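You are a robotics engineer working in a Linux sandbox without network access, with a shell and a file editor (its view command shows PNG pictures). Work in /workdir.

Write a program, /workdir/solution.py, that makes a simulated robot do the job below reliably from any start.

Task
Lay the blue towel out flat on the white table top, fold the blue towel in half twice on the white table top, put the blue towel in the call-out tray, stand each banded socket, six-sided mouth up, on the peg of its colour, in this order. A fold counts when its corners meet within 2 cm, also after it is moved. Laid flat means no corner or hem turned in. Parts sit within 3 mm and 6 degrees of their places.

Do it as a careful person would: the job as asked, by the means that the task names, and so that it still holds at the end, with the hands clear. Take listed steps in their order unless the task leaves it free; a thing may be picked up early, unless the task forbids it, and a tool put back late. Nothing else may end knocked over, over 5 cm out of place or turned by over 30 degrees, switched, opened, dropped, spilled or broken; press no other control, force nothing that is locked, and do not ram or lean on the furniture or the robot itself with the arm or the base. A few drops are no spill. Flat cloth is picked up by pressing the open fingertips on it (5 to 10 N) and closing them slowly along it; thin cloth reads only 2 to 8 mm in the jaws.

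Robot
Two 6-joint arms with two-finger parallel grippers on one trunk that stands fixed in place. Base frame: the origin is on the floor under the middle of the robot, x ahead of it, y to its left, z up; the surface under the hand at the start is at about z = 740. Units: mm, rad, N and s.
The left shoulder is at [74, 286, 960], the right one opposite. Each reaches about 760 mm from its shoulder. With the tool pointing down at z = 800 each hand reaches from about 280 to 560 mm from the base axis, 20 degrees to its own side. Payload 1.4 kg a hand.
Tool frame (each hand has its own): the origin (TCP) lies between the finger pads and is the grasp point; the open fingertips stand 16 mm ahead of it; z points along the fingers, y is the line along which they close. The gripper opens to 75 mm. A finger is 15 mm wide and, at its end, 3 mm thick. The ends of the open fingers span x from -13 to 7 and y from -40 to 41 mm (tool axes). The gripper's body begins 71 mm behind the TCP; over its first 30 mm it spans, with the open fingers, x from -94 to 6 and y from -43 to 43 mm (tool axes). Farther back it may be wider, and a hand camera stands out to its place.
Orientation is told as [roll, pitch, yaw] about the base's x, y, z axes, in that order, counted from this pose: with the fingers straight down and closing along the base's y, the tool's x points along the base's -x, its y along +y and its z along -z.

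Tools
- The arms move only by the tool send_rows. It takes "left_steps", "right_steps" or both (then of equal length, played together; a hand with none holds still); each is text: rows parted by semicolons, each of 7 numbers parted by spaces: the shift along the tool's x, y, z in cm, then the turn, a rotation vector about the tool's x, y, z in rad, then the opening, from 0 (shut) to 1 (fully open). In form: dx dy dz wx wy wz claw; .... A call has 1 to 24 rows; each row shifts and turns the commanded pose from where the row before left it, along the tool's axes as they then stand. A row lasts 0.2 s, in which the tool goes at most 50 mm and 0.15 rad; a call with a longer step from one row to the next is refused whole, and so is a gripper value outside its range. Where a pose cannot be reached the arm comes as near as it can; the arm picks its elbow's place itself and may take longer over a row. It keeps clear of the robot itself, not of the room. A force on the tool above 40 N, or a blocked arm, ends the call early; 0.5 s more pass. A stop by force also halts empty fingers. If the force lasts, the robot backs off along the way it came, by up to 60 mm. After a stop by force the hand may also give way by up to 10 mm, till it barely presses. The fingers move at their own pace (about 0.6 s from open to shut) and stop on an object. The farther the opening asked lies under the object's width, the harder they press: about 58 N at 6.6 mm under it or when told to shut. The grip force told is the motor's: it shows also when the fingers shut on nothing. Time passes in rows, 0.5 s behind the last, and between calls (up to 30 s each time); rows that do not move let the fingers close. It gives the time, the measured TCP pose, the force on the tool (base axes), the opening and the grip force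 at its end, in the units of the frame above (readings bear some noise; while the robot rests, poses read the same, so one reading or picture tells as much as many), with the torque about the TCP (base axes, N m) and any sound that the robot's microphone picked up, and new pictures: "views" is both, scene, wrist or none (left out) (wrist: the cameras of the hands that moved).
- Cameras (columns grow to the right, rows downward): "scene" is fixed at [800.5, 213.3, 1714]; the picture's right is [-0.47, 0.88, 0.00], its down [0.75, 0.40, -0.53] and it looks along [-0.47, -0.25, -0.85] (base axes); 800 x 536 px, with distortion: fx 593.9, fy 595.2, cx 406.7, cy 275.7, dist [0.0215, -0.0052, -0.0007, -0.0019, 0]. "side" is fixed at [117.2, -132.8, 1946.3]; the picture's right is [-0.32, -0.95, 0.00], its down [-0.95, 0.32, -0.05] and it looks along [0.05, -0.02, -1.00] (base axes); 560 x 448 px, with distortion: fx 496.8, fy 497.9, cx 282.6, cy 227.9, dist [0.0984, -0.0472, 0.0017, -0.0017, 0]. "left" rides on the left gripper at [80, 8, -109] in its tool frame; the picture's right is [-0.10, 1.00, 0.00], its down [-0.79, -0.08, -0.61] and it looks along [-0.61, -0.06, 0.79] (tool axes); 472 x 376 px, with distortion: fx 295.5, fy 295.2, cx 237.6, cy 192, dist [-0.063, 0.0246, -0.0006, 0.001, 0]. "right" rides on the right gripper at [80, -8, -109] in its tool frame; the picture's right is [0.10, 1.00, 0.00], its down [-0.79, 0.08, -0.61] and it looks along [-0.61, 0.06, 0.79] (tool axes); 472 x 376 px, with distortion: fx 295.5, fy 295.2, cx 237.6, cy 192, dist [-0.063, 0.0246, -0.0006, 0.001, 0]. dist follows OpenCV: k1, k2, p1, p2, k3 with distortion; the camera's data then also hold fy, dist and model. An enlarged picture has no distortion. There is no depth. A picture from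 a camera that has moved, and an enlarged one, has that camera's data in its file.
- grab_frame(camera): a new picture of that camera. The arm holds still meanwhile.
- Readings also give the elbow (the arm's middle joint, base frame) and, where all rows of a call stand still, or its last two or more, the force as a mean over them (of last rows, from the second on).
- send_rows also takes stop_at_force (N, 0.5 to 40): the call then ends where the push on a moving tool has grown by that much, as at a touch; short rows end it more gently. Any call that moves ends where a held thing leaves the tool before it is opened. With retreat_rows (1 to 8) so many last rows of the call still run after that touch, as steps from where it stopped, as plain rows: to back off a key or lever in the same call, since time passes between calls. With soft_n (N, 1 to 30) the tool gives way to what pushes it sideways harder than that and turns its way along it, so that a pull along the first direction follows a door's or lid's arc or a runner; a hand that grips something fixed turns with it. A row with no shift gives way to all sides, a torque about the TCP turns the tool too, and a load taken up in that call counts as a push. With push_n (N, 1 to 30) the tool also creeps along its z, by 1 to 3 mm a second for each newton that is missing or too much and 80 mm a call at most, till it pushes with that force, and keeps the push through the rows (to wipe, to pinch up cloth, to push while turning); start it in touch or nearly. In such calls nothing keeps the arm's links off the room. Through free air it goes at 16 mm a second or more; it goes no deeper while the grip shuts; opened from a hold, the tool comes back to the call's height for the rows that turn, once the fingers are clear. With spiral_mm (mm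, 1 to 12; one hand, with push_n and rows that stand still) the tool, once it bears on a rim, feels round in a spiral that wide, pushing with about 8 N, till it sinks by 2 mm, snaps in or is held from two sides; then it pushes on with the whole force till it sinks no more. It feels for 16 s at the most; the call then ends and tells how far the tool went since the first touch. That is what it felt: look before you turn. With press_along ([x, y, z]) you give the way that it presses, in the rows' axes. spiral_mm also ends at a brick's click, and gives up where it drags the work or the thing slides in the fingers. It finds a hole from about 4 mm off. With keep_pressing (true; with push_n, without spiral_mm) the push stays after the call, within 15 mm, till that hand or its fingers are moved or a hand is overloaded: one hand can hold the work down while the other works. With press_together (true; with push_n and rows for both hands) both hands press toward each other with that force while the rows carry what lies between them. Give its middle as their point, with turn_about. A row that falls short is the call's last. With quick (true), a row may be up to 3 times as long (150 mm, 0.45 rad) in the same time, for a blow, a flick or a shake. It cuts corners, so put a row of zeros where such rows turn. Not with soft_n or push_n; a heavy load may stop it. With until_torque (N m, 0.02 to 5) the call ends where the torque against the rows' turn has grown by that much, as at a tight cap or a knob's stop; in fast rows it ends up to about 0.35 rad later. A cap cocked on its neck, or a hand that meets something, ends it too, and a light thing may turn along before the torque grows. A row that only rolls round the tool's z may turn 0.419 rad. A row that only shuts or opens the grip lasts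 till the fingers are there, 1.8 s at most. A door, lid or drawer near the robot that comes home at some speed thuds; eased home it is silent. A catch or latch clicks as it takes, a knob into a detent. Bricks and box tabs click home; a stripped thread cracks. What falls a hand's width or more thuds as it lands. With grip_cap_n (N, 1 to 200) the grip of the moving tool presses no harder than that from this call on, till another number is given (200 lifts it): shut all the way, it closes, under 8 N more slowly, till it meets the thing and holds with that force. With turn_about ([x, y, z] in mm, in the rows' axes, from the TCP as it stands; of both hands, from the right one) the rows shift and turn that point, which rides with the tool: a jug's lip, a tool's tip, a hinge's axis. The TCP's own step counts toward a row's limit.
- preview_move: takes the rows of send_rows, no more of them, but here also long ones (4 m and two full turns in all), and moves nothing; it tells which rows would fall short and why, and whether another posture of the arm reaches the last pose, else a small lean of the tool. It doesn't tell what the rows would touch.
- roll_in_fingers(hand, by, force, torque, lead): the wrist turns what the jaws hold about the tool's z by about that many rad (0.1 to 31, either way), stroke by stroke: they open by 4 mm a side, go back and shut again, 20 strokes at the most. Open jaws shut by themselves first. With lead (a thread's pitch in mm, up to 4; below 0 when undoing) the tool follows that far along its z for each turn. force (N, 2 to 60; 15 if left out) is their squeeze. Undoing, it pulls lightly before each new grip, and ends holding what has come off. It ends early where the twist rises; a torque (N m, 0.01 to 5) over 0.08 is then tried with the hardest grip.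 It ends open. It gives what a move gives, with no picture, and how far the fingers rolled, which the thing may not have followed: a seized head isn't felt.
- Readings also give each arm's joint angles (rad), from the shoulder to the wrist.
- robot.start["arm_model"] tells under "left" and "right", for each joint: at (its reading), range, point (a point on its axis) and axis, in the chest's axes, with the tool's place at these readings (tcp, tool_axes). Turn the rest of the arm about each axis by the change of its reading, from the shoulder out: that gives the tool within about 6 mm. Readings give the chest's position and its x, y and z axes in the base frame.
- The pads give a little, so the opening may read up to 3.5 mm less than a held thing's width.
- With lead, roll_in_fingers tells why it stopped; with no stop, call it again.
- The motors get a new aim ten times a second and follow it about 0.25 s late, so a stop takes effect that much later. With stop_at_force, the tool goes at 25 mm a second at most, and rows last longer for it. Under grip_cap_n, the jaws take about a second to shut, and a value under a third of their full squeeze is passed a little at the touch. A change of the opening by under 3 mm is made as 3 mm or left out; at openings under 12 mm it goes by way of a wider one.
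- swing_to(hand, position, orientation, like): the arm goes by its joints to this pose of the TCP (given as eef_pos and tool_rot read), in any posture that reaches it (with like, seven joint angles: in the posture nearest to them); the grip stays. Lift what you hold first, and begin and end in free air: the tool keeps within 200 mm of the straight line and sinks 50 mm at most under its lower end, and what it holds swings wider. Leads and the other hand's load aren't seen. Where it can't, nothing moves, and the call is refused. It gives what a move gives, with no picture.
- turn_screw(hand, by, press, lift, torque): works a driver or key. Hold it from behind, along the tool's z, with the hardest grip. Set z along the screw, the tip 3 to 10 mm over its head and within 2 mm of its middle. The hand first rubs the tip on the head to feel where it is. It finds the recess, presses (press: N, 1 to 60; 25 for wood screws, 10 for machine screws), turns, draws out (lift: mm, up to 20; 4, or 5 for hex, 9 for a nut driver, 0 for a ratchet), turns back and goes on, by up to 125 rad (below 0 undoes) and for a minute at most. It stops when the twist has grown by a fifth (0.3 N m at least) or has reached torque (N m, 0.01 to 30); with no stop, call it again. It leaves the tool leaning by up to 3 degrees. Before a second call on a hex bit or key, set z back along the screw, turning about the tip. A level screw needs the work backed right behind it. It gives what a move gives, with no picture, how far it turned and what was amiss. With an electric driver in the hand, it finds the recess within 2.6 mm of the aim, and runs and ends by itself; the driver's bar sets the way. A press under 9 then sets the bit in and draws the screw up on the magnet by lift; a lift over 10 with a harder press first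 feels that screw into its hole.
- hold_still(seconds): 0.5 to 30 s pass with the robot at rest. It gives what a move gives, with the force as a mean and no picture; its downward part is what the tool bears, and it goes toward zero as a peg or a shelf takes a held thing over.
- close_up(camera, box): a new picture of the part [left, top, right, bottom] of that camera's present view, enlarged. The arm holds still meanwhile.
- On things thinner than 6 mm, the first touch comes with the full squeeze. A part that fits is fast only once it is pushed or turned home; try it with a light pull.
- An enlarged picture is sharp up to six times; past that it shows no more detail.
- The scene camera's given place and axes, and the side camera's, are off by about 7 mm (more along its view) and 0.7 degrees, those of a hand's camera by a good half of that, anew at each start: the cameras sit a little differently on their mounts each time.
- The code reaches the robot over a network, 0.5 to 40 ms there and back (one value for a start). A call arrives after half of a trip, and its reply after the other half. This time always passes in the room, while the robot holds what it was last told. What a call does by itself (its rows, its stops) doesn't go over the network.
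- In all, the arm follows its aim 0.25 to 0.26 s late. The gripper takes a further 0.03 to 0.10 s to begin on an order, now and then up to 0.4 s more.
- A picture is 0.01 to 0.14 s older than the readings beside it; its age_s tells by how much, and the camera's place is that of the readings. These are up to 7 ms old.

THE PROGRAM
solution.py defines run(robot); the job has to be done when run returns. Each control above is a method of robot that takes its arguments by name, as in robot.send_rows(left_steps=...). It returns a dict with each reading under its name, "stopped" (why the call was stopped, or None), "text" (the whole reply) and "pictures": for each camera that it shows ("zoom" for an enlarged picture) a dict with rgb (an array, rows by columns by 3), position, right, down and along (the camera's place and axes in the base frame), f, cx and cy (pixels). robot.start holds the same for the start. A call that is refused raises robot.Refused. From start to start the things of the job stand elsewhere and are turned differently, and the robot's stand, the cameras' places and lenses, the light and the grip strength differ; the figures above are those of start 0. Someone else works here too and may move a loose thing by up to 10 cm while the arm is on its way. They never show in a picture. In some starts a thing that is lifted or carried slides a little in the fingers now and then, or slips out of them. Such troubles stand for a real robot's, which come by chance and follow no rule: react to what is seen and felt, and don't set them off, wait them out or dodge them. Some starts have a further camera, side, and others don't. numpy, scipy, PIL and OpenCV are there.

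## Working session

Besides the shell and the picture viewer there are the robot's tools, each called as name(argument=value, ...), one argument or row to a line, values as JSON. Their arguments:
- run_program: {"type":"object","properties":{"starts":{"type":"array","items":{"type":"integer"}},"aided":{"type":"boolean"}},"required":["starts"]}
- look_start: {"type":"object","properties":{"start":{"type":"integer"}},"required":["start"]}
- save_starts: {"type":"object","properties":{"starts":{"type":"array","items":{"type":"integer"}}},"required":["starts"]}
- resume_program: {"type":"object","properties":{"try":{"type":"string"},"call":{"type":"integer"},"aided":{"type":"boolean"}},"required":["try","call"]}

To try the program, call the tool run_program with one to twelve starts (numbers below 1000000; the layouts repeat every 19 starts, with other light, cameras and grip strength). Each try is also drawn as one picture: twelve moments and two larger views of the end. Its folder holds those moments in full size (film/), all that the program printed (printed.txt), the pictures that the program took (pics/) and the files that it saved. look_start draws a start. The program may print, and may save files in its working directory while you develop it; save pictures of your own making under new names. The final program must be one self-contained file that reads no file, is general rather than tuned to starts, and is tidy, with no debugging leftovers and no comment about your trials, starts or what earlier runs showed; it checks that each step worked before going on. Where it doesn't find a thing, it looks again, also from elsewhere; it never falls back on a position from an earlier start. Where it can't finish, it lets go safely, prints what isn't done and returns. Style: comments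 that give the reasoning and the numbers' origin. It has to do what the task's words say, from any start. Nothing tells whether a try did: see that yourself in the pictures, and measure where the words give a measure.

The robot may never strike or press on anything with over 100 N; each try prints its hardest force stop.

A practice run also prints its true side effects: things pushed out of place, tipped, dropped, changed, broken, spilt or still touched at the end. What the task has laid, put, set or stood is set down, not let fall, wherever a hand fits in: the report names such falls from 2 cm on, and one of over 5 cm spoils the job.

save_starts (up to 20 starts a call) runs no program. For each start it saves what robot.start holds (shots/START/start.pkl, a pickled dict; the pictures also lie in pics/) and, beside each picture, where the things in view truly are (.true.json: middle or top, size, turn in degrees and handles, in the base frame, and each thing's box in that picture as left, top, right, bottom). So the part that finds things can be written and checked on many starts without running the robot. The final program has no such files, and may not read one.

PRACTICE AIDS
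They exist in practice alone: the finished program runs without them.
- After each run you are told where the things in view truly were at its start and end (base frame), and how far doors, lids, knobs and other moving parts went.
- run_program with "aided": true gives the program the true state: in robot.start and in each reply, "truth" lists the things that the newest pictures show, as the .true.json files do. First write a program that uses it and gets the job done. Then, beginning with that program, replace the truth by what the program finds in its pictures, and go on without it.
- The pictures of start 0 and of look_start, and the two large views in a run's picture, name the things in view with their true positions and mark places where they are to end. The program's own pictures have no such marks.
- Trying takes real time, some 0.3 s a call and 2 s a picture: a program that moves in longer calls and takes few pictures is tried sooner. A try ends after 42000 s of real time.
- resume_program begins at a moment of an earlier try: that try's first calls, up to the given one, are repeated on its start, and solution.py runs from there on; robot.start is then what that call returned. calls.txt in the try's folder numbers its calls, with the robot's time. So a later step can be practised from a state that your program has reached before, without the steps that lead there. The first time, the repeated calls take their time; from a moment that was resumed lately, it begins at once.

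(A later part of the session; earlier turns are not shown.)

```bash
cd /workdir && for s in 43 47 66; do echo == $s; grep -n -B12 -A1 "^STEP 0 False" runs/152_start$s/log.txt | cut -c1-230 | head -48; done
```

```text
== 43
208-  #214 t403 r3 r [214,-400,787] F[0,0,-2] o75.0 g0 
209-  #215 t406 r11 r [212,-399,1079] F[-1,-3,-4] o75.0 g0 
210-  #216 t410 r19 r [-97,-571,942] F[3,5,-2] o75.0 g0 
211-survey at 218 2
212-     towel [[203,-232,741],[493,-245,741],[482,-668,741],[193,-666,741]] 1.0 top 749.0 apart ['290', '518']
213-diagonals 0.5
214-flat? short by [2,5,8,1] area 0.997 blunt [2,0,4,4] turn False
215-RES flat   t410 #218 open 1.0 d01 290 d23 289 d03 434 d12 423 d02 518 d13 517
216-bed 1.49 [270,-190,740] -90
217-fold1 inf None
218-survey at 220 2
219-     towel [[203,-232,741],[493,-245,741],[482,-668,741],[193,-666,741]] 1.0 top 749.0 apart ['290', '518']
220:STEP 0 False
221-RES state0 t410 #220 open 1.0 d01 290 d23 289 d03 434 d12 423 d02 518 d13 517
222-bed 1.49 [270,-190,740] -90
223-fold1 inf None
224-survey at 222 2
225-     towel [[203,-232,741],[493,-245,741],[482,-668,741],[193,-666,741]] 1.0 top 749.0 apart ['290', '518']
226:STEP 0 False
227-RES state0 t410 #222 open 1.0 d01 290 d23 289 d03 434 d12 423 d02 518 d13 517
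228-bed 1.49 [270,-190,740] -90
229-fold1 inf None
230-survey at 224 2
231-     towel [[203,-232,741],[493,-245,741],[482,-668,741],[193,-666,741]] 1.0 top 749.0 apart ['290', '518']
232:STEP 0 False
233-RES state0 t410 #224 open 1.0 d01 290 d23 289 d03 434 d12 423 d02 518 d13 517
== 47
331-fold1 inf None
332-  #385 t727 r24 r [278,-577,1043] F[0,2,-4] o74.8 g0 
333-  #386 t728 r5 r [345,-550,1061] F[-2,0,-2] o74.8 g0 
334-  #389 t735 r24 r [309,-227,1058] F[2,0,3] o74.8 g0 
335-  #390 t736 r1 r [309,-227,1058] F[2,0,2] o74.8 g0 
336-  #393 t740 r13 r [235,-450,972] F[0,0,1] o74.8 g0 
337-  #396 t745 r18 r [317,-330,1057] F[1,0,1] o74.8 g0 
338-mosaic right 585 ['[275,-597,1188]', '[246,-157,1178]', '[149,-438,1097]', '[288,-407,1185]']
339-  #399 t752 r24 r [41,-564,973] F[0,2,1] o74.8 g0 
340-  #400 t754 r8 r [-98,-572,939] F[3,4,-1] o74.8 g0 
341-survey at 400 2
342-     towel [[251,-172,747],[534,-201,741],[489,-630,745],[199,-593,743]] 0.99 top 752.0 apart ['292', '516']
343:STEP 0 False
344-RES state0 t754 #400 open 0.99 d01 284 d23 292 d03 424 d12 431 d02 516 d13 515
345-bed 1.45 [259,-146,740] -96
346-fold1 inf None
347-  #402 t764 r24 r [277,-577,1040] F[-1,1,-2] o74.8 g0 
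348-  #403 t766 r5 r [348,-550,1060] F[-3,1,-2] o74.8 g0 
349-  #406 t772 r24 r [307,-227,1060] F[2,-1,3] o74.8 g0 
350-  #407 t773 r1 r [307,-227,1060] F[2,-1,1] o74.8 g0 
351-  #410 t777 r13 r [234,-450,971] F[0,1,-2] o74.8 g0 
352-  #413 t780 r5 r [385,-404,939] F[-3,1,-2] o74.8 g0 
353-mosaic right 585 ['[278,-597,1187]', '[244,-157,1179]', '[149,-439,1096]', '[299,-388,1064]']
354-  #416 t786 r16 r [-100,-571,945] F[4,4,-3] o74.8 g0 
355-survey at 416 2
356-     towel [[251,-172,747],[534,-201,741],[489,-630,745],[199,-593,743]] 0.99 top 752.0 apart ['292', '516']
357:STEP 0 False
358-RES state0 t786 #416 open 0.99 d01 284 d23 292 d03 424 d12 431 d02 516 d13 515
--
360-fold1 inf None
361-  #418 t795 r24 r [275,-575,1041] F[-2,2,-3] o74.8 g0 
362-  #419 t797 r5 r [345,-550,1062] F[-3,0,-2] o74.8 g0 
363-  #422 t804 r24 r [307,-226,1060] F[3,-1,3] o74.8 g0 
364-  #423 t804 r1 r [307,-226,1060] F[1,0,1] o74.8 g0 
365-  #426 t809 r13 r [233,-452,971] F[-1,2,-1] o74.8 g0 
366-  #429 t813 r12 r [399,-270,937] F[-3,0,0] o74.8 g0 
367-mosaic right 585 ['[275,-597,1188]', '[244,-156,1179]', '[147,-439,1096]', '[361,-347,1063]']
368-  #432 t820 r24 r [-46,-572,942] F[2,4,-1] o74.8 g0 
369-  #433 t820 r2 r [-97,-573,943] F[3,6,-2] o74.8 g0 
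370-survey at 433 2
371-     towel [[251,-172,747],[534,-201,741],[489,-630,745],[199,-593,743]] 0.99 top 752.0 apart ['292', '516']
372:STEP 0 False
373-RES state0 t820 #433 open 0.99 d01 284 d23 292 d03 424 d12 431 d02 516 d13 515
== 66
322-  #312 t553 r3 r [151,-523,792] F[1,0,-2] o74.9 g0 
323-  #313 t556 r10 r [152,-523,1079] F[-2,0,-2] o74.9 g0 
324-  #314 t559 r16 r [-101,-574,942] F[4,5,-2] o74.9 g0 
325-survey at 316 1
326-     towel [[242,-176,741],[523,-259,741],[404,-673,745],[122,-596,741]] 1.0 top 746.0 apart ['293', '524']
327-diagonals 5.6
328-flat? short by [0,0,-2,1] area 1.005 blunt [1,3,2,3] turn False
329-RES flat   t559 #316 open 1.0 d01 293 d23 292 d03 437 d12 431 d02 523 d13 524
330-bed 1.45 [257,-166,740] -96
331-fold1 inf None
332-survey at 318 1
333-     towel [[242,-176,741],[523,-259,741],[404,-673,745],[122,-596,741]] 1.0 top 746.0 apart ['293', '524']
334:STEP 0 False
335-RES state0 t559 #318 open 1.0 d01 293 d23 292 d03 437 d12 431 d02 523 d13 524
336-bed 1.45 [257,-166,740] -96
337-fold1 inf None
338-survey at 320 1
339-     towel [[242,-176,741],[523,-259,741],[404,-673,745],[122,-596,741]] 1.0 top 746.0 apart ['293', '524']
340:STEP 0 False
341-RES state0 t559 #320 open 1.0 d01 293 d23 292 d03 437 d12 431 d02 523 d13 524
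342-bed 1.45 [257,-166,740] -96
343-fold1 inf None
344-survey at 322 1
345-     towel [[242,-176,741],[523,-259,741],[404,-673,745],[122,-596,741]] 1.0 top 746.0 apart ['293', '524']
346:STEP 0 False
347-RES state0 t559 #322 open 1.0 d01 293 d23 292 d03 437 d12 431 d02 523 d13 524
--
638-  #592 t979 r3 r [410,-431,786] F[0,-1,-2] o0.0 g39 
639-  #593 t981 r9 r [410,-433,1081] F[-2,0,-2] o74.9 g0 
640-  #594 t985 r18 r [-98,-569,938] F[4,4,-2] o74.9 g0 
641-survey at 596 2
642-     towel [[275,-154,741],[534,-292,746],[321,-673,747],[69,-521,741]] 1.0 top 747.0 apart ['294', '521']
643-diagonals 1.3
644-flat? short by [10,0,-1,1] area 1.009 blunt [1,1,3,3] turn False
645-RES flat   t985 #596 open 1.0 d01 294 d23 294 d03 421 d12 436 d02 521 d13 518
646-bed 1.45 [257,-166,740] -96
647-fold1 inf None
648-survey at 598 2
649-     towel [[275,-154,741],[534,-292,746],[321,-673,747],[69,-521,741]] 1.0 top 747.0 apart ['294', '521']
650:STEP 0 False
651-RES state0 t985 #598 open 1.0 d01 294 d23 294 d03 421 d12 436 d02 521 d13 518
652-bed 1.45 [257,-166,740] -96
653-fold1 inf None
654-survey at 600 2
655-     towel [[275,-154,741],[534,-292,746],[321,-673,747],[69,-521,741]] 1.0 top 747.0 apart ['294', '521']
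656:STEP 0 False
657-RES state0 t985 #600 open 1.0 d01 294 d23 294 d03 421 d12 436 d02 521 d13 518
658-bed 1.45 [257,-166,740] -96
```

```bash
cd /workdir && cat dev/c2.py; for s in 41 52 54 57 89; do echo == $s; grep -B3 "^flat?" runs/152_start$s/log.txt | grep -v "^--" | paste - - - - | awk '{print}' | sed -e 's/top.*apart//' | grep -E "blunt \[([0-9]+,)*(1[3-9]|2[0-9])" | grep -E "area (0.9[5-9]|1.0)" | cut -c1-250; done
```

```text
"""c2.py cols size half RUN:n ... : crops round the towel"""
from off import *
cols, size, half = map(int, sys.argv[1:4]); out = []; cache = {}
for a in sys.argv[4:]:
    run, n = a.split(':'); V = cache.setdefault(run, None) or views(run); cache[run] = V; v = V[int(n)]
    b = blueness(v) > 0.13; lab, k = ndimage.label(b); c = v.d['corners']
    u = v.pixels(c.mean(0)) if c is not None else v.size / 2
    sizes = np.bincount(lab.ravel()); cand = [j for j in range(1, k + 1) if sizes[j] > 1500] or [int(sizes[1:].argmax()) + 1 if k else 0]
    j = min(cand, key=lambda j: np.abs(np.argwhere(lab == j)[:, ::-1] - u).sum(1).min()); P = np.argwhere(lab == j)[:, ::-1]
    m = (P.min(0) + P.max(0)) / 2; h = np.ptp(P, axis=0).max() / 2 * half / 100; s = size / 2 / h
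    im = cv2.warpAffine(v.rgb, np.array([[s, 0, size / 2 - s * m[0]], [0, s, size * .4 - s * m[1]]]), (size, int(size * .8)), flags=cv2.INTER_CUBIC)
    cv2.putText(im, a, (5, 15), 0, .5, (255, 255, 0), 1); out.append(im)
while len(out) % cols: out.append(out[0] * 0)
save('a.png', np.vstack([np.hstack(out[k:k + cols]) for k in range(0, len(out), cols)]))
== 41
survey at 222 1	     towel [[201,-172,741],[475,-216,741],[448,-630,746],[156,-601,741]] 1.0  ['294', '520']	diagonals 6.1	flat? short by [-1,1,-3,0] area 1.005 blunt [2,2,3,16] turn False
survey at 238 1	     towel [[201,-172,741],[475,-216,741],[448,-630,746],[156,-601,741]] 1.0  ['294', '520']	diagonals 6.6	flat? short by [-1,1,-3,0] area 1.005 blunt [3,2,3,16] turn False
survey at 499 2	     towel [[488,-188,749],[215,-164,760],[155,-581,741],[443,-614,741]] 1.0  ['290', '516']	diagonals -3.9	flat? short by [-2,4,5,3] area 0.997 blunt [14,4,3,3] turn True
survey at 554 1	     towel [[214,-168,741],[481,-225,741],[446,-637,741],[154,-594,742]] 1.0  ['295', '523']	diagonals 12.2	flat? short by [3,-1,-1,3] area 1.000 blunt [1,1,4,18] turn False
survey at 570 1	     towel [[214,-168,741],[483,-224,741],[446,-637,741],[154,-594,742]] 1.0  ['295', '523']	diagonals 10.1	flat? short by [2,0,-2,1] area 1.003 blunt [1,1,3,17] turn False
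== 52
survey at 516 2	     towel [[236,35,741],[527,9,750],[495,-417,742],[238,-385,741]] 0.99  ['292', '520']	diagonals 10.5	flat? short by [-4,8,5,0] area 0.990 blunt [1,18,1,2] turn False
survey at 530 2	     towel [[235,32,741],[524,4,750],[489,-423,742],[236,-377,741]] 0.99  ['291', '521']	diagonals 13.3	flat? short by [-3,2,3,2] area 0.995 blunt [0,26,2,2] turn False
survey at 652 1	     towel [[529,23,745],[250,16,741],[220,-405,741],[507,-400,754]] 0.99  ['287', '528']	diagonals -20.0	flat? short by [-4,7,5,-1] area 0.991 blunt [14,4,5,2] turn True
== 54
survey at 504 2	     towel [[236,-130,741],[527,-142,741],[515,-575,744],[253,-542,741]] 0.99  ['291', '525']	diagonals 19.6	flat? short by [1,2,-3,6] area 0.996 blunt [2,20,2,2] turn False
survey at 518 2	     towel [[228,-143,742],[518,-159,741],[500,-593,743],[240,-548,741]] 1.0  ['290', '526']	diagonals 22.2	flat? short by [-1,-1,-3,6] area 1.002 blunt [1,25,1,1] turn False
survey at 572 2	     towel [[529,-135,741],[232,-131,744],[237,-566,741],[485,-549,759]] 0.97  ['297', '521']	diagonals -16.7	flat? short by [-2,20,-2,-2] area 0.983 blunt [2,4,17,2] turn True
survey at 587 2	     towel [[529,-135,741],[232,-131,744],[213,-557,741],[487,-548,759]] 0.99  ['297', '528']	diagonals -22.4	flat? short by [4,2,-1,-2] area 0.999 blunt [2,1,19,1] turn True
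== 57
survey at 320 2	     towel [[555,-545,745],[260,-568,741],[229,-131,746],[518,-132,741]] 1.0  ['296', '527']	diagonals 16.3	flat? short by [-3,0,0,0] area 1.010 blunt [1,1,3,16] turn False
survey at 334 2	     towel [[555,-545,745],[260,-568,741],[229,-131,746],[508,-133,741]] 1.0  ['296', '527']	diagonals 13.1	flat? short by [-3,0,-2,0] area 1.011 blunt [1,1,3,16] turn False
survey at 476 2	     towel [[551,-541,748],[259,-569,741],[231,-133,745],[481,-130,741]] 0.98  ['293', '518']	diagonals 11.9	flat? short by [-1,1,1,22] area 0.973 blunt [3,1,2,17] turn False
survey at 493 2	     towel [[551,-539,748],[259,-569,741],[206,-145,744],[481,-131,741]] 0.99  ['293', '523']	diagonals 16.9	flat? short by [5,1,1,3] area 0.988 blunt [2,2,2,17] turn False
survey at 507 2	     towel [[551,-539,748],[259,-569,741],[206,-145,744],[481,-131,741]] 0.99  ['293', '523']	diagonals 17.5	flat? short by [5,1,1,3] area 0.989 blunt [1,1,2,17] turn False
survey at 634 2	     towel [[342,-570,741],[620,-468,741],[473,-83,741],[220,-175,741]] 0.96  ['297', '504']	diagonals -0.4	flat? short by [1,0,1,20] area 0.963 blunt [1,1,3,13] turn False
== 89
survey at 399 2	     towel [[199,-191,742],[471,-226,741],[481,-634,747],[193,-625,752]] 1.0  ['288', '525']	diagonals 21.1	flat? short by [-4,0,2,0] area 1.004 blunt [1,5,1,21] turn False
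survey at 413 2	     towel [[199,-191,742],[474,-222,741],[481,-634,747],[193,-625,752]] 1.0  ['288', '525']	diagonals 16.6	flat? short by [-4,0,1,-1] area 1.006 blunt [1,5,1,19] turn False
survey at 466 2	     towel [[471,-186,741],[203,-213,757],[189,-627,741],[485,-620,741]] 1.0  ['296', '524']	diagonals -12.8	flat? short by [-1,0,-1,2] area 1.003 blunt [18,2,3,5] turn True
survey at 615 2	     towel [[471,-175,745],[202,-207,757],[192,-622,741],[484,-604,741]] 1.0  ['292', '527']	diagonals -25.6	flat? short by [-2,2,4,5] area 0.992 blunt [15,3,6,2] turn True
```

```bash
cd /workdir && cat src/60_towel.py
```

```text
# ----------------------------------------------------------------------------------------------
# Taking hold of the towel and letting it go
# ----------------------------------------------------------------------------------------------

PINCH_OPENING = 48.0  # the towel is stiff: between fingers much closer than 40 mm it does not buckle up
PINCH_FORCE = 7.0     # the task asks for 5 to 10 N
WIPE_FORCE = 2.5      # enough to draw the whole towel along
INSET = 9.0           # of the fingertips from the outline
HELD = INSET + 1.5 + PINCH_OPENING  # from the hem to where the cloth leaves the inner finger
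SET_DOWN = 8.0        # height of the fingers' ends over the cloth's bed when they let go
SLOW = 60.0           # mm/s near things: the arm stops 0.25 s late, and at this pace stays well under 100 N
ARM_GAP = 60.0
FOREARM_HALF = 60.0   # half of the arm's widest link, from pictures
LONGEST_HANG = 500.0  # held this high near a corner, the towel clears the tray and the sockets


class Cloth:
    def __init__(self, shop):
        self.shop, self.rig, self.lane = shop, shop.rig, shop.lane
        self.middle = shop.lane.place(TOWEL_SHORT / 2, 100)
        self.by_mosaic = len(shop.rig.fixed) < 2

    def park(self, hands=HANDS):
        """A hem can catch on a fingertip and would then be dragged along. So hands that come from the cloth
        first rise straight up, till the towel's own weight strips it off."""
        rig = self.rig
        low = [hand for hand in hands if rig.tip(hand)[2] < TABLE_Z + 120]
        if low:
            rig.jaws.update({hand: FULL_OPENING for hand in low})
            rig.move({hand: [rig.within_reach(hand, at_height(rig.tip(hand), TABLE_Z + up), rig.axes(hand), margin=0.25)
                             for up in (150, 250, 340)] for hand in low}, speed=240)
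        rig.park(hands)

    def survey(self, park=True):
        """The towel's outlines, the one seen most from above first. A hand looks too if the fixed cameras
        do not show all of it, or if there is only the one that looks at a slant."""
        rig = self.rig
        if park:
            self.park()
        for half in (340, 520):
            square = [self.middle + (x, y, 0) for x in (-half, half) for y in (-half, half)]
            outlines = self.outlines_in([rig.look_at(name, square) for name in rig.fixed], half + 100)
            whole = [o for o in outlines if self.in_full_view(o)]
            if whole or not park:
                break
        if park and (not whole or self.by_mosaic):
            whole = self.look_from_above(outlines) + whole
        if not (whole or outlines):
            raise GiveUp('the towel was not found')
        outlines = sorted(whole or outlines, key=lambda o: -unit(o.view.p - o.middle)[2])
        self.middle = outlines[0].middle
        return outlines

    def look_from_above(self, outlines):
        """The nearer hand takes pictures from high up, till they cover the towel and its surroundings.
        Returns the outline in their mosaic as a list of one, or of none if that does not show it all."""
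        def steeply_seen(view, points):
            return rig.clear_of_fingers(hand, view, points) & (dist(points, view.p) < 0.8 * (view.p[2] - CLOTH_Z))

        rig, pieces, found = self.rig, [], []
        self.middle = outlines[0].middle if outlines else self.middle
        hand = min(HANDS, key=lambda hand: dist(self.middle, SHOULDER[hand]))
        plan = Plan(at_height(self.middle, CLOTH_Z), 440, 1.0)
        spots, poses = plan.points()[::20, ::20].reshape(-1, 3), rig.lookouts(hand, self.middle)
        worths = np.array([steeply_seen(view, spots) * (1 - dist(spots, view.p) / 1000) for view in (rig.outlook_from(hand, *pose) for pose in poses)])
        while len(pieces) < 6:
            rims = [outline.rim[::20] for outline in found + outlines]
            gains = worths @ (dist(spots[:, None], np.vstack(rims)).min(1) < 35 if rims else np.ones(len(spots)))
            if gains.max() < 2:
                break
            rig.move({hand: rig.way_to(hand, *poses[gains.argmax()])}, speed=240, rest=1)
            view = rig.look(hand)
            worths[gains.argmax()] = worths[:, steeply_seen(view, spots)] = 0
            pieces.append((view, steeply_seen(view, plan.points())))
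            found = self.outlines_in([mosaic(plan, pieces)], 440)
        log('mosaic', hand, len(poses), [fmt(view.p) for view, _ in pieces])
        rig.park([hand])
        return [o for o in found if np.isfinite([o.view.sample(o.rim + 6 * toward(k * np.pi / 2)) for k in range(4)]).all()]

    def outlines_in(self, views, half):
        return [o for o in (Outline(view, self.middle, half, self.shop.rail.covers) for view in views) if o.found]

    def in_full_view(self, outline):
        arms = np.vstack([self.rig.body(hand, *self.rig.pose(hand)) for hand in HANDS])
        view, rim = outline.view, outline.rim[::10]
        sights = (rim - view.p) / np.linalg.norm(rim - view.p, axis=1, keepdims=True)
        return view.shows(rim, 3).all() and np.linalg.norm(np.cross(sights[:, None], arms - view.p), axis=-1).min() > FOREARM_HALF

    def holds(self, hand):
        return self.rig.jaws[hand] == 0 and self.rig.opening(hand) > 0.7  # empty jaws read 0, cloth 1.3 mm or more

    def plan_pinch(self, outline, hand, corner, yaw):
        """Cost, aim, spot and tool axes of the best pinch at a corner, or None if it is out of reach.

        The ridge should run along `yaw`, where the cloth will be pulled taut; it then leaves no pleat.
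        """
        rig, best = self.rig, None
        for turn in (0, 0.25, -0.25, 0.5, -0.5, 0.8, -0.8, 1.2, -1.2, 1.57):
            for flip in (0, np.pi):
                cost = 40 * abs(turn) + 8 * flip
                spot = outline.pinch_spot(corner, aim(yaw + turn), PINCH_OPENING, INSET, self.shop.free_for_fingers)
                if spot is None or (best and cost + dist(spot, corner) >= best[0]):
                    continue
                deeper = spot + np.outer(range(0, 41 if chest_gap(spot) < 110 else 1, 10), AHEAD)  # next to the chest, it may have to be
                spot, lean = next(((spot, lean) for spot in deeper
                                   for lean in [rig.least_lean(hand, [spot, spot + 40 * UP], yaw + turn + flip)] if lean is not None), (None, None))
                if spot is None:
                    continue
                R = aim(yaw + turn + flip, lean)
                cost += dist(spot, corner) + 25 * abs(lean)
                if (best is None or cost < best[0]) and min(rig.arm_gap({hand: (spot + up * UP, R)}) for up in (0, 65, 130)) > ARM_GAP:
                    best = cost, spot if dist(spot, deeper[0]) > 5 else corner, spot, R
        return best

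    def hover(self, hand, spot, R, height):
        """Brings the open hand over a spot. Returns its camera's view, or None if it did not get there."""
        rig = self.rig
        rig.jaws[hand] = FULL_OPENING
        over = rig.within_reach(hand, at_height(spot, TABLE_Z) + height * R[:, 2] / R[2, 2], R)
        rig.move({hand: rig.way_to(hand, *over)}, speed=240, rest=1)
        return rig.look(hand) if rig.reached(hand, over[0]) else None

    def aim_at_corner(self, hand, corner, spot, R, opening, inset):
        """The hand's own camera settles the last millimetres. None if the towel no longer lies as it was seen."""
        view = self.hover(hand, spot, R, 65)
        near = view and Outline(view, spot, 130, self.shop.rail.covers, least_area=1200, bridge=31)  # sheen leaves pale streaks
        exact = near.pinch_spot(corner, R, opening, inset, self.shop.free_for_fingers) if near and near.found else None
        pose = exact is not None and self.rig.within_reach(hand, at_height(exact, self.shop.bed(exact)), R, margin=0.04)
        return pose if pose and np.linalg.norm(pose[0] - spot) < max(30, 0.65 * opening) else None

    def pinch_corners(self, grips):
        """Takes the cloth at corners: {hand: (aim, spot, axes)}. Where layers lie on each other, it takes a wider and firmer pinch."""
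        for opening, inset, force in ((PINCH_OPENING, INSET, PINCH_FORCE), (56.0, 14.0, 10.0), (72.0, 12.0, 15.0)):
            poses = {}
            for hand in [hand for hand in grips if not self.holds(hand)]:
                poses[hand] = self.aim_at_corner(hand, *grips[hand], opening, inset)
                if poses[hand] is None:
                    return False
            if not poses or self.close_on(poses, opening, force):
                return True
        return False

    def aim_at(self, outline, poses, height):
        """Corrects poses on the flat or folded towel by the hands' cameras, which see its hems from `height`.
        None if the towel no longer lies as it was seen."""
        exact = {}
        for hand, (spot, R) in poses.items():
            view = self.hover(hand, spot, R, height / R[2, 2] ** 2)  # a leaning camera sees the table only far ahead
            spot = view and outline.as_seen(spot, view, lambda points: self.rig.clear_of_fingers(hand, view, points))
            if spot is None:
                return None
            exact[hand] = at_height(spot, TABLE_Z), R
        return exact

    def pressing(self, hands, force):
        down = unit(sum(self.rig.axes(hand).T @ -UP for hand in hands))
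        return dict(push_n=force, press_along=down.tolist())

    def slide_jaws(self, hands, opening, force, motion=lambda a, b: np.zeros(6)):
        """Opens or shuts fingertips that press on the cloth, 6 mm a row. `motion` gives the hand's shift
        and turn in the base's axes while the opening goes from a to b."""
        rig = self.rig
        rig.jaws.update({hand: opening for hand in hands})
        for _ in range(5):  # a ridge that buckles between the fingers can pass for a loss and end the call
            now = max(rig.opening(hand) for hand in hands)
            openings = np.r_[np.linspace(now, opening, int(abs(opening - now) / 6) + 2), [opening] * 3]
            rows = {hand: [] for hand in hands}
            for hand in hands:
                R = rig.axes(hand)
                for a, b in zip(openings, openings[1:]):
                    shift, turn = np.split(motion(a, b), 2)
                    rows[hand].append(np.r_[R.T @ shift / 10, R.T @ turn, a / FULL_OPENING])  # the arm lags the jaws by a row
                    R = rot(turn) @ R
            if LOST not in (rig.send(rows, **self.pressing(hands, force)) or ''):
                break

    def touch_down(self, poses, opening, force, thick=2.0):
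        rig, hands = self.rig, list(poses)
        rig.jaws.update({hand: opening for hand in hands})
        for height, speed in ((45, 150), (thick + 12, SLOW), (thick + 5, SLOW)):  # each step makes good what the last one fell short of
            goals = {hand: [(spot + height * UP, R)] for hand, (spot, R) in poses.items()}
            if rig.move(goals, speed=speed) or not all(rig.reached(hand, goals[hand][0][0]) for hand in hands):
                return False
        for hand in hands:
            rig.set_jaws(hand, [opening] * 8, **self.pressing([hand], force))
        return True

    def close_on(self, poses, opening=PINCH_OPENING, force=PINCH_FORCE, thick=2.0, **motion):
        if not self.touch_down(poses, opening, force, thick):
            return False
        rig = self.rig
        self.slide_jaws(list(poses), 0, force, **motion)
        return self.carry({hand: [(at_height(rig.tip(hand), spot[2] + 25 + thick), rig.axes(hand) if motion else R)]
                           for hand, (spot, R) in poses.items()}, speed=100)

    def carry(self, paths, **options):
        """Moves hands that hold cloth. Tells whether they got there and all still hold it."""
        for attempt in range(6):
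            stopped = self.rig.move(paths, **options)
            if not (stopped and (LOST in stopped or stopped == FELL_SHORT and attempt < 2) and all(map(self.holds, paths))):
                break
            # A ridge that settles in the jaws can pass for a loss and end the call; go on from there.
            passed = min(np.linalg.norm([pose[0] - self.rig.tip(hand) for pose in path], axis=1).argmin() for hand, path in paths.items())
            paths = {hand: path[passed:] for hand, path in paths.items()}
        return not stopped and all(map(self.holds, paths))

    def let_go(self, hands, along=np.zeros(3), opening=PINCH_OPENING):
        """Opens the fingers. Moving by half the opening meanwhile keeps the trailing finger at rest;
        a tilted hand also rises, or its lower finger would sink onto the cloth and drag it."""
        rig = self.rig
        rig.jaws.update({hand: opening for hand in hands})
        rig.move({hand: [(rig.tip(hand) + (along + abs(rig.axes(hand)[2, 1]) * UP) * opening / 2, rig.axes(hand))] for hand in hands}, speed=SLOW, rest=2)
        rig.shift(hands, UP * 50, speed=120)

    def back_off(self, hand):
        """Opens the fingers and draws them out of the cloth the way they point."""
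        self.rig.set_jaws(hand, [30] * 2)
        self.rig.shift(hand, -90 * self.rig.axes(hand)[:, 2], speed=120)

    def wipe(self, steps):
        """Both hands press lightly on the near corners and draw them toward the robot and apart.

        A step is (toward, apart, opening). Pressing harder, the fingertips would stick to the table.
        """
        rig, lane = self.rig, self.lane
        rig.jaws.update({hand: steps[-1][2] for hand in HANDS})
        rig.send({hand: [np.r_[rig.axes(hand).T @ (way * apart * lane.side - near * lane.out) / 10, 0, 0, 0, gap / FULL_OPENING]
                         for near, apart, gap in steps] for hand, way in zip(HANDS, (-1, 1))}, **self.pressing(HANDS, WIPE_FORCE))
        rig.move({hand: [(rig.tip(hand) + by, rig.axes(hand)) for by in (20 * UP, 60 * UP + 20 * lane.out)] for hand in HANDS}, speed=120)

    def put_down(self):
        """Draws whatever is still held onto the lane in a line, so that nothing falls and no heap forms."""
        rig, lane = self.rig, self.lane
        if all(map(self.holds, HANDS)) and np.linalg.norm(rig.tip('left') - rig.tip('right')) < 220:  # too close to move side by side
            self.back_off('left')
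        hands = [hand for hand in HANDS if self.holds(hand)]
        self.park([hand for hand in HANDS if hand not in hands])
        for _ in range(2 if hands else 0):
            paths = {}
            for hand in hands:
                tip, way = rig.tip(hand), []
                if tip[2] > TABLE_Z + 60 or lane.gap(tip) > 30:
                    side = np.clip((tip - lane.origin) @ lane.side, 15, TOWEL_LONG)
                    first, last = (side, side) if len(hands) == 2 else (60, 400) if hand == 'right' else (120, 15)
                    high = np.clip(tip[2] - TABLE_Z, 220 if lane.gap(tip) < 30 else LONGEST_HANG, LONGEST_HANG)
                    way = [at_height(tip, TABLE_Z + high), lane.place(240, first, high), lane.place(240, first, min(high, 380))]
                    tip = lane.place(60, last)
                paths[hand] = rig.carry_poses(hand, way + [at_height(tip, CLOTH_Z + 2 * SET_DOWN)], yaw_of(rig.axes(hand)))
            if self.carry(paths, speed=150) or all(rig.tip(hand)[2] < TABLE_Z + 60 for hand in hands if self.holds(hand)):
                break
        if hands:
            self.let_go(hands)
            self.middle = lane.place(TOWEL_SHORT / 2, TOWEL_LONG / 2)

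    def hem_poses(self, span, way, left_way=None):
        """Poses that lead the hem between the hands along (out, up) over the lane; the left end may lag."""
        rig, lane, inset = self.rig, self.lane, 15.0
        line = rig.tip('right') - rig.tip('left')
        turn = wrap(heading(lane.side) - heading(line)) if dist(line, [0, 0]) > 150 else 0.0
        left_way = left_way or way
        sides = np.sqrt(span ** 2 - (np.subtract(way, left_way) ** 2).sum(1))
        return {'left': rig.carry_poses('left', [lane.place(out, inset, up) for out, up in left_way], heading(lane.side)),
                'right': rig.carry_poses('right', [lane.place(out, inset + side, up) for (out, up), side in zip(way, sides)],
                                         yaw_of(rig.axes('right')) + turn)}
```

```bash
cd /workdir/dev && cat s6.py; python3 s5.py 152; python3 s6.py 152 147 131; for s in 83 43; do grep -E "^RES|^folded|^diag|^fold1|^fold2|^into|^bed" ../runs/152_start$s/log.txt | tail -14 | cut -c1-200; grep "^     towel" ../runs/152_start$s/log.txt | tail -5; done; ls ../runs | sed 's/_.*//' | uniq | tr '\n' ' '
```

```text
"""corner pair vectors (along, out) after each step"""
import glob, re, sys, pickle, numpy as np
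rows = []
for run in sys.argv[1:]:
  for d in sorted(glob.glob('/workdir/runs/%s_start*' % run)):
    try: L = open(d + '/log.txt').read().split('\n')
    except OSError: continue
    out = None; txt = ''; f = lambda v: '%3.0f,%3.0f' % tuple(v)
    for l in L:
        if l.startswith('towel begins'):
            out = np.array(eval(l.split()[7])); side = np.cross(out, [0, 0, 1]); A = np.array([side, out])
        m = re.search(r'towel (\[\[\S+\]\])', l)
        if m: c = np.array(eval(m.group(1)), float)
        if l.startswith('RES flat') and out is not None:
            if txt: rows.append(txt)
            q = (c - c.mean(0)) @ A.T
            NL, NR, FR, FL = [int(np.argmax(q @ w)) for w in ((-1, -1), (1, -1), (1, 1), (-1, 1))]
            txt = '%s %s zNL%2d diag%4.0f |' % ('gB'[NL % 2], d[-11:].replace('_start', '/').rjust(7), c[NL, 2] - c[:, 2].min(), np.linalg.norm(c[NL] - c[FR]) - np.linalg.norm(c[NR] - c[FL]))
        if l.startswith('RES state') and txt:
            if l[9] == '1':
                a = c[NR] + c[FR] - c[NL] - c[FL]; a[2] = 0; a /= np.linalg.norm(a); B = np.array([a, np.cross([0, 0, 1], a)])
                txt += ' S1 FL-NL %s FR-NR %s' % (f(B @ (c[FL] - c[NL])), f(B @ (c[FR] - c[NR])))
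            elif l[9] != '0': txt += ' | S%s NL-NR %s FL-FR %s' % (l[9], f(B @ (c[NL] - c[NR])), f(B @ (c[FL] - c[FR]))) if l[9] == '2' else ' | S3 %.0f %.0f' % (np.linalg.norm(c[NL] - c[NR]), np.linalg.norm(c[FL] - c[FR]))
    if txt: rows.append(txt)
print('\n'.join(sorted(rows)))
152_start43 g z[0 0 0 0] [2,5,8,1] [2,0,4,4] | S0 518(NL-FR dz0) S0 518(NL-FR dz0) S0 518(NL-FR dz0)
152_start43 g z[0 0 0 0] [-3,0,-1,0] [2,3,4,4] | S1 5,2 S2 22(FL-NR dz5) S3 20(FL-NR dz3)
152_start47 g z[6 2 4 0] [8,1,-8,4] [1,1,3,4] | S0 516(NL-FR dz2) S0 516(NL-FR dz2) S0 516(NL-FR dz2)
152_start47 B z[1 0 0 3] [-9,4,-10,2] [2,2,4,1] | S1 25,12 S2 44(FL-FR dz2)
152_start48 g z[0 0 0 1] [1,4,-1,1] [0,1,4,2] | S1 7,3 S2 15(NR-NL dz3) S3 13(FR-NL dz1)
152_start50 g z[0 1 2 0] [-1,9,2,0] [1,4,4,2] | S1 5,5 S2 7(NL-NR dz6) S3 8(NL-FR dz5)
152_start54 B z[1 0 0 0] [4,4,-1,-2] [1,1,4,2] | S1 4,17
152_start66 g z[0 0 4 0] [0,0,-2,1] [1,3,2,3] | S0 524(FL-NR dz0) S0 524(FL-NR dz0) S0 524(FL-NR dz0)
152_start66 g z[0 0 6 5] [10,0,-1,1] [1,1,3,3] | S0 521(NL-FR dz6) S0 521(NL-FR dz6) S0 521(NL-FR dz6)
152_start66 g z[0 0 8 5] [-2,2,1,1] [1,6,1,5] | S1 4,10 S2 10(NL-NR dz5) S3 10(NL-NR dz5)
152_start83 B z[1 0 0 1] [0,4,2,3] [0,2,7,6] | S1 3,13 S2 23(FL-NL dz5) S3 22(FL-FR dz1)
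B  147/40 zNL 3 diag  -1 | S1 FL-NL  -1,  6 FR-NR  -1,  8 | S2 NL-NR  -2, 10 FL-FR  14, -3
B  147/44 zNL 0 diag   5 | S1 FL-NL   3,  2 FR-NR  -2,  8 | S2 NL-NR   1,  9 FL-FR  15,-12 | S3 9 17
B  152/47 zNL 1 diag  -3 | S1 FL-NL -10,-23 FR-NR -10,  6 | S2 NL-NR  -0,  8 FL-FR  32,-30
B  152/54 zNL 1 diag  -5 | S1 FL-NL  -3,  1 FR-NR -16,  4
B  152/83 zNL 1 diag  -6 | S1 FL-NL  -2, -1 FR-NR -12,  6 | S2 NL-NR  -7, 10 FL-FR  21, -9 | S3 6 22
g  131/57 zNL 0 diag  21 | S1 FL-NL   7,  3 FR-NR   6,  9 | S2 NL-NR   6, 27 FL-FR  -1, 16
g  131/60 zNL 0 diag  13 | S1 FL-NL   7,  5 FR-NR   3,  3 | S2 NL-NR   6, -3 FL-FR  -0, -6 | S3 10 7
g  131/66 zNL 0 diag  36 | S1 FL-NL   7, -2 FR-NR   2,  8 | S2 NL-NR   8, 10 FL-FR   2,  1 | S3 14 5
g  131/71 zNL 1 diag   9 | S1 FL-NL   4,  7 FR-NR   4,  6 | S2 NL-NR   8,  2 FL-FR   3, -4 | S3 7 4
g  131/72 zNL 0 diag   6 | S1 FL-NL   6,  3 FR-NR   3,  2 | S2 NL-NR  10, -6 FL-FR   4, -9 | S3 13 11
g  131/81 zNL 6 diag  18 | S1 FL-NL  10, -6 FR-NR   1, -0 | S2 NL-NR  14, -8 FL-FR   9, -9 | S3 17 13
g  147/38 zNL 0 diag  19 | S1 FL-NL   7,  3 FR-NR   4,  7 | S2 NL-NR  10,  6 FL-FR   1,  2 | S3 12 2
g  147/47 zNL 2 diag   0 | S1 FL-NL   0,  7 FR-NR  -3,  6 | S2 NL-NR   3,  2 FL-FR  12, -9 | S3 10 14
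g  147/48 zNL 0 diag  24 | S1 FL-NL   8,  1 FR-NR  21, 23 | S2 NL-NR  26, 24 FL-FR   1, -4 | S3 9 5
g  152/43 zNL 0 diag   1 |
g  152/43 zNL 0 diag   5 | S1 FL-NL   5,  1 FR-NR  -1, -0 | S2 NL-NR  11,-14 FL-FR   8,-21 | S3 18 19
g  152/47 zNL 6 diag   1 |
g  152/48 zNL 0 diag   9 | S1 FL-NL   5,  3 FR-NR   2,  2 | S2 NL-NR  15,  1 FL-FR  11, -6 | S3 12 12
g  152/50 zNL 0 diag   2 | S1 FL-NL   3,  4 FR-NR  -3,  2 | S2 NL-NR   1,  3 FL-FR   1, -1 | S3 8 5
g  152/66 zNL 0 diag   0 | S1 FL-NL  -1,  1 FR-NR   0,  9 | S2 NL-NR   3,  8 FL-FR   1,  1 | S3 10 4
g  152/66 zNL 0 diag   3 |
g  152/66 zNL 0 diag  -1 |
diagonals 31.9
diagonals -5.7
RES flat   t626 #343 open 1.0 d01 290 d23 292 d03 422 d12 436 d02 521 d13 515
bed 1.44 [257,-156,740] -96
fold1 0.6 (np.float64(0.4), np.float64(0.0))
RES state1 t681 #366 open 0.51 d01 3 d23 13 d03 427 d12 437 d02 439 d13 426
folded? over [-3,2,3,2] blunt [1,1,7,5] area 1.018 line 0.009
fold2 [254,-149,740] -95 0.0 431
RES state2 t720 #390 open 0.26 d01 23 d23 12 d03 23 d12 13 d02 11 d13 8
folded? over [-2,-1,3,-4] blunt [1,4,12,4] area 0.987 line 0.010
into tray right 1.21 0.0
RES state3 t762 #412 open 0.26 d01 14 d23 8 d03 22 d12 6 d02 14 d13 11
folded? over [-2,-1,1,-3] blunt [0,4,8,8] area 0.991 line 0.009
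RES end t762 wall 2702
     towel [[350,-186,805],[326,-180,1023],[279,-615,1037],[293,-607,805]] 0.13 top 1063.0 apart ['233', '493']
     towel [[485,-178,742],[197,-144,742],[150,-577,741],[441,-598,741]] 1.0 top 748.0 apart ['292', '521']
     towel [[397,-161,743],[398,-163,741],[355,-598,741],[362,-587,741]] 0.51 top 756.0 apart ['13', '439']
     towel [[339,-611,741],[355,-595,746],[344,-601,741],[350,-591,742]] 0.26 top 766.0 apart ['11', '23']
     towel [[660,-202,745],[673,-200,749],[672,-195,745],[679,-191,746]] 0.26 top 771.0 apart ['8', '22']
diagonals -8.5
diagonals 3.4
RES flat   t668 #350 open 1.0 d01 295 d23 293 d03 434 d12 430 d02 525 d13 520
bed 1.49 [270,-190,740] -90
fold1 0.8166666666666668 (np.float64(0.6000000000000001), np.float64(0.0))
RES state1 t716 #373 open 0.51 d01 5 d23 2 d03 437 d12 431 d02 436 d13 432
folded? over [-2,4,1,0] blunt [13,1,5,4] area 1.022 line 0.007
fold2 [279,-187,740] -92 0.0 434
RES state2 t756 #397 open 0.27 d01 9 d23 2 d03 19 d12 22 d02 19 d13 22
folded? over [2,3,1,-1] blunt [3,12,13,5] area 1.009 line 0.008
into tray right 1.10 0.0
RES state3 t797 #419 open 0.27 d01 5 d23 3 d03 18 d12 19 d02 17 d13 20
folded? over [-4,7,0,-1] blunt [0,11,11,7] area 1.008 line 0.007
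RES end t797 wall 2745
     towel [[202,-246,741],[461,-235,741],[492,-665,741],[196,-680,741]] 0.97 top 758.0 apart ['296', '518']
     towel [[170,-248,741],[465,-235,741],[490,-664,741],[197,-681,741]] 1.0 top 748.0 apart ['295', '525']
     towel [[421,-191,741],[422,-196,742],[406,-627,743],[406,-628,741]] 0.51 top 760.0 apart ['5', '437']
     towel [[391,-638,748],[384,-633,746],[405,-626,743],[405,-627,741]] 0.27 top 765.0 apart ['9', '22']
     towel [[646,-257,750],[644,-253,748],[663,-256,747],[663,-258,745]] 0.27 top 772.0 apart ['5', '20']
002 003 004 005 006 007 008 009 010 011 012 013 015 016 017 018 019 020 021 022 023 024 025 026 027 028 029 030 031 032 033 034 035 036 037 038 039 040 041 042 043 044 045 046 047 048 049 050 051 052 053 054 055 056 057 058 059 060 061 062 063 064 065 066 067 068 069 070 071 072 073 074 075 076 077 078 079 080 081 082 083 084 085 086 087 088 089 090 091 092 093 094 095 096 097 098 099 100 101 102 103 104 105 106 107 108 109 110 111 112 113 114 115 116 117 118 119 120 121 122 123 124 125 126 128 129 130 131 132 133 134 135 136 137 138 139 140 141 142 143 144 145 146 147 148 149 150 151 152 
```

```bash
cd /workdir/dev && python3 lay4.py 131; echo; python3 lay4.py 147; ls ../runs/130_start*/ | head -30; grep -l "pressed corner" ../runs/*/log.txt ../runs/*/printed.txt 2>/dev/null
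```

```text
40: -17 Ao24 Ao38 Ao72 i101(BT -9,-1,-4,1 0,0,1,5) o78 i98(gT -9,-1,-8,22 4,2,3,4) o77 i101(BT -9,3,-6,3 1,1,0,2) o78 i101(gT -8,-1,-9,6 2,3,3,2) o78 i97(BT -9,2,-8,28 2,1,1,3)
42: -18 Ao72 i97(BT 6,26,-9,-8 13,11,11,2) o63 i98(gF -10,19,-8,0 2,16,3,2) w101(gF -10,4,-7,4 1,14,4,7) w101(gF -10,3,-2,3 1,13,1,6) o64 o68 i91(gF 2,31,-11,40 4,20,4,6) w91(gF 2,30,-10,40 4,20,4,6) o60 o63 i100(gF -1,4,-15,4 1,13,2,2) o72
47: -18 Ao28 Ao44 oX40 oX40 oX40 oX46 oX39 oX43 oX30 oX29 oX44 oX30 oX33 oX46 oX46 oX44
50: -18 Ao27 AoX54 Ao37 Ao31 Ao27 AoX39 AoX28 AoX35 AoX27
57: -20 Ao51 i97(BT -1,0,-1,21 2,2,5,2) o71 i99(gF 1,8,0,3 1,9,2,4) p99(gF 0,7,0,3 1,7,2,4) S1 S2 -27 AoX44 AoX30 AoX36 AoX52 AoX47 Ao69 i88(BF 3,29,3,23 13,1,5,3) w99(BT -2,2,5,5 13,0,5,1) o62
60: -19 Ao62 o69 i100(gF -1,0,3,4 0,2,2,3) S1 S2 S3
66: -17 AoX37 AoX42 Ao48 Ao69 i99(gF 2,8,2,1 1,16,5,2) p99(gF 2,5,2,1 1,16,4,2) o61 o62 i100(gF -5,3,3,6 1,13,0,13) p100(gF -1,2,3,4 0,12,0,10) S1 S2 S3
71: -20 AoX37 Ao61 o72 i98(gF 0,1,6,9 1,2,1,1) S1 S2 S3
72: -20 Ao71 i101(BT -4,1,5,-2 11,2,6,2) o70 i101(gF -4,-1,-3,-1 1,2,3,2) S1 S2 S3
81: -16 Ao57 i64 o40 AoX26 Ao68 o70 o73 i99(gF 2,2,1,2 0,12,6,14) p100(gF 2,2,0,1 1,6,5,10) S1 S2 S3
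83: -18 AoX34 AoX44 Ao61 i100(BT -1,4,4,0 16,2,12,4) o62 i89(gF 13,35,1,17 4,4,5,13) w91(gF 8,28,1,16 2,7,5,14) w91(gF 8,29,1,16 2,7,5,14) o48 o54 i95(gF 1,1,6,33 4,13,3,11) w95(gF 1,1,6,32 3,14,3,11) oX95(gF 1,1,7,32 3,13,3,11) oX95(gF 1,1,7,32 3,14,3,11) Ao63 i82 o53 o70 i88(BF 3,16,4,38 3,5,12,2) w88(BF 1,21,7,40 3,4,13,1)
89: -22 Ao61 i99(BT -3,5,7,1 1,2,5,1) o59 i85(gF 1,53,-1,41 4,3,6,3) o54 o59 i85 o57 o63

38: -20 AoX37 Ao34 Ao55 i99(BT 4,6,3,1 2,3,9,1) o69 i97(gF 5,13,2,2 1,6,2,4) w99(gF 0,6,1,2 1,6,2,4) S1 S2 S3
40: -17 AoX47 Ao62 i101(gT -10,2,-7,6 2,1,4,2) o76 i103(BF -12,-2,-11,5 1,2,1,1) S1 S2 -27 AoX23 AoX35 Ao73
41: -20 Ao68 i100(gT 1,2,-1,0 2,2,5,2) o68 i99(BF 13,0,0,2 2,4,2,5) w99(BF 13,0,0,2 2,4,3,5) oX99(BT 13,0,0,2 3,4,2,5) o69 oX69 Ao56 i74 o58 o77 i98(gF 0,23,0,0 1,3,1,1) w99(gF -2,12,1,0 1,2,1,1) i92(gF 5,22,-1,19 5,4,1,1) w92(gF 5,22,0,20 5,4,1,1) i93(gF -5,34,0,10 6,2,2,1) w93(gF -5,34,0,10 6,2,2,1) Ao68 o56
43: -16 AoX53 Ao64 i98(BT 3,4,3,9 4,2,11,4) o72 i93(gF 1,43,0,3 2,6,4,6) w98(gF -1,17,0,0 1,4,3,6) w98(gF -1,17,0,0 1,3,3,6) i93(gF 11,1,-1,4 4,8,2,7) w93(gF 10,1,-1,4 4,8,3,6) i83 o57 o70 i94(gF 4,9,2,9 5,12,2,8) w94(gF 4,9,2,10 5,12,2,8) o73 o32 AoX34 Ao64 o61
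44: -19 AoX41 Ao50 i67 o35 Ao37 AoX34 Ao62 i100(BF -2,1,5,1 0,3,1,6) S1 S2 S3
47: -18 AoX37 Ao70 i96(gT -8,6,-7,5 5,5,4,5) o69 i97(BF -6,5,-12,9 7,3,2,7) w99(BT -4,0,-7,5 5,1,3,7) o67 i95(gF 3,3,-5,21 5,1,4,2) w103(gF -6,-2,-9,5 4,0,3,2) S1 S2 S3 -25 AoX27
48: -19 AoX56 AoX26 AoX57 Ao68 i94(BF 2,7,4,9 5,4,19,2) o69 i99(gF 7,1,-4,1 1,10,3,4) p99(gF 7,0,-4,1 1,3,4,4) S1 S2 S3
49: -24 Ao58 i96(BT -1,28,-1,2 0,4,5,1) o61 i79 o49 o34 AoX39 Ao32 AoX32 Ao57 i92(BF 1,31,0,14 12,5,23,3) o74
50: -18 Ao48 i68 o39 Ao48 i40 Ao64 o68 i96(gT 3,2,0,23 1,3,3,4) o56 i82 o62 o68 i88(BF 0,50,-3,18 8,1,1,1) w88(BF 0,50,-3,18 8,1,1,2) i77
57: -20 Ao67 i100(BT -3,2,2,0 1,2,6,3) o74 i88(gF 2,55,-2,22 0,4,4,3) w88(gF 1,55,-2,23 1,5,4,3) i93(gF 8,43,0,3 0,5,2,3) w98(gF -1,17,-1,0 1,3,2,3) w98(gF -1,17,-1,0 0,3,2,3) i83 o54 o55 i72 o55 o60 i88(gF 18,57,-1,2 2,1,4,5) w89(gF 13,54,0,4 1,0,3,5) w89(gF 13,53,0,4 1,1,3,5) AoX35 Ao73 i95(BF -1,28,2,3 14,2,7,3)
83: -18 AoX30 Ao63 i94(BF 6,6,4,9 6,1,12,4) w100(BT -2,3,6,0 1,1,12,4) o61 i85 o44 AoX27 AoX36 Ao42 oX42 Ao57 i90(gF 17,59,2,4 4,7,5,2) w90(gF 19,59,2,4 4,6,5,2) o70 i84
89: -22 Ao32 Ao60 o60 i83 o59 i88(gF 21,65,0,4 2,7,3,2) w89(gF 13,59,0,3 1,7,2,2) o48 i60 oX60 Ao65 i91(BF 16,6,6,49 8,1,6,5) w91(BF 15,6,6,49 9,1,7,5) i69 o48 o32
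../runs/130_start40/:

../runs/130_start42/:

../runs/130_start47/:

../runs/130_start50/:

../runs/130_start57/:

../runs/130_start58/:

../runs/130_start60/:

../runs/130_start62/:

../runs/130_start63/:

../runs/130_start66/:

../runs/130_start67/:

../runs/130_start71/:
../runs/113_start12/log.txt
../runs/113_start14/log.txt
../runs/113_start16/log.txt
../runs/113_start7/log.txt
../runs/113_start9/log.txt
../runs/124_start19/log.txt
../runs/124_start30/log.txt
../runs/124_start37/log.txt
../runs/131_start57/log.txt
../runs/131_start66/log.txt
../runs/131_start81/log.txt
../runs/147_start48/log.txt
../runs/152_start41/log.txt
../runs/152_start52/log.txt
../runs/152_start54/log.txt
../runs/152_start57/log.txt
../runs/152_start89/log.txt
```

```bash
cd /workdir/dev && sed -n '/survey at 222/,/survey at 238/p' ../runs/152_start41/log.txt | cut -c1-160; ls ../runs/152_start41 | grep -E "v2[23]"; sed -n '/survey at 320/,/survey at 334/p' ../runs/152_start57/log.txt | cut -c1-160;  ls ../runs/152_start57 | grep -E "v3[23]"; ls ../runs/152_start89 | grep -E "v(39|40|41|46)"; ls ../runs/152_start54 | grep -E "v(50|51|57|58)"; ls ../runs/152_start52 | grep -E "v(51|52|53)"
```

```text
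survey at 222 1
     towel [[201,-172,741],[475,-216,741],[448,-630,746],[156,-601,741]] 1.0 top 746.0 apart ['294', '520']
diagonals 6.1
flat? short by [-1,1,-3,0] area 1.005 blunt [2,2,3,16] turn False
  #223 t426 r24 r [306,-501,894] F[3,-2,0] o74.6 g0 
  #224 t430 r16 r [463,-222,842] F[-1,0,1] o74.6 g0 
as_seen [0.222,-2.787,0.003,-0.0] 55 1.00
  #227 t432 r2 r [464,-227,784] F[1,0,2] o0.0 g44 
  #228 t433 r3 r [466,-226,755] F[0,1,2] o0.0 g44 
  #229 t434 r1 r [463,-227,747] F[1,1,1] o0.0 g44 
  #230 t436 r8 r [464,-227,742] F[-2,1,4] o0.0 g44 
  #231 t437 r4 r [490,-208,746] F[-3,-2,2] o0.0 g43 
  #232 t440 r10 r [491,-210,739] F[-1,0,10] o0.0 g43 
  #233 t441 r3 r [490,-210,782] F[0,1,-2] o0.0 g44 
pressed corner right [496,-199,742]
  #234 t444 r9 r [489,-210,1079] F[-4,0,-4] o74.8 g0 
  #235 t450 r24 r [173,-605,989] F[1,-4,2] o74.8 g0 
  #236 t453 r14 r [-100,-570,943] F[4,5,-2] o74.8 g0 
survey at 238 1
v221_scene.jpg
v222_side.jpg
v226_right.jpg
v237_scene.jpg
v238_side.jpg
survey at 320 2
     towel [[555,-545,745],[260,-568,741],[229,-131,746],[518,-132,741]] 1.0 top 757.0 apart ['296', '527']
diagonals 16.3
flat? short by [-3,0,0,0] area 1.010 blunt [1,1,3,16] turn False
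  #321 t611 r22 r [495,-141,840] F[1,1,1] o75.0 g0 
as_seen [-2.897,-5.299,-0.005,0.001] 53 1.00
  #324 t613 r2 r [492,-147,786] F[0,0,2] o0.0 g45 
  #325 t614 r3 r [493,-149,751] F[-6,-1,2] o0.0 g45 
  #326 t615 r1 r [492,-149,746] F[2,1,0] o0.0 g45 
  #327 t617 r8 r [493,-148,738] F[0,0,2] o0.0 g44 
  #328 t618 r4 r [517,-123,745] F[-8,-3,0] o0.0 g45 
  #329 t621 r10 r [516,-123,734] F[-5,-2,9] o0.0 g44 
  #330 t622 r3 r [515,-121,777] F[7,3,-1] o0.0 g44 
pressed corner right [522,-113,742]
  #331 t624 r8 r [515,-120,1079] F[-1,0,-2] o75.0 g0 
  #332 t629 r21 r [-99,-574,941] F[1,3,0] o75.0 g0 
survey at 334 2
v320_side.jpg
v323_right.jpg
v333_scene.jpg
v334_side.jpg
v338_left.jpg
v391_scene.jpg
v398_scene.jpg
v399_side.jpg
v402_right.jpg
v412_scene.jpg
v413_side.jpg
v417_left.jpg
v465_scene.jpg
v466_side.jpg
v503_scene.jpg
v504_side.jpg
v507_right.jpg
v517_scene.jpg
v518_side.jpg
v571_scene.jpg
v572_side.jpg
v575_right.jpg
v580_scene.jpg
v582_scene.jpg
v586_scene.jpg
v587_side.jpg
v515_scene.jpg
v516_side.jpg
v519_right.jpg
v529_scene.jpg
v530_side.jpg
v534_left.jpg
v537_right.jpg
```

```bash
cd /workdir && python3 - <<'EOF'
import cv2, numpy as np
fs=['152_start41/v226_right.jpg','152_start57/v323_right.jpg','152_start89/v402_right.jpg','152_start54/v507_right.jpg','152_start52/v519_right.jpg','152_start89/v465_scene.jpg']
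ims=[cv2.resize(cv2.imread('runs/'+f),(600,478),interpolation=cv2.INTER_CUBIC) for f in fs]
cv2.imwrite('tmp/a.png',np.vstack([np.hstack(ims[:3]),np.hstack(ims[3:])]))
EOF
```

```text
(no output)
```

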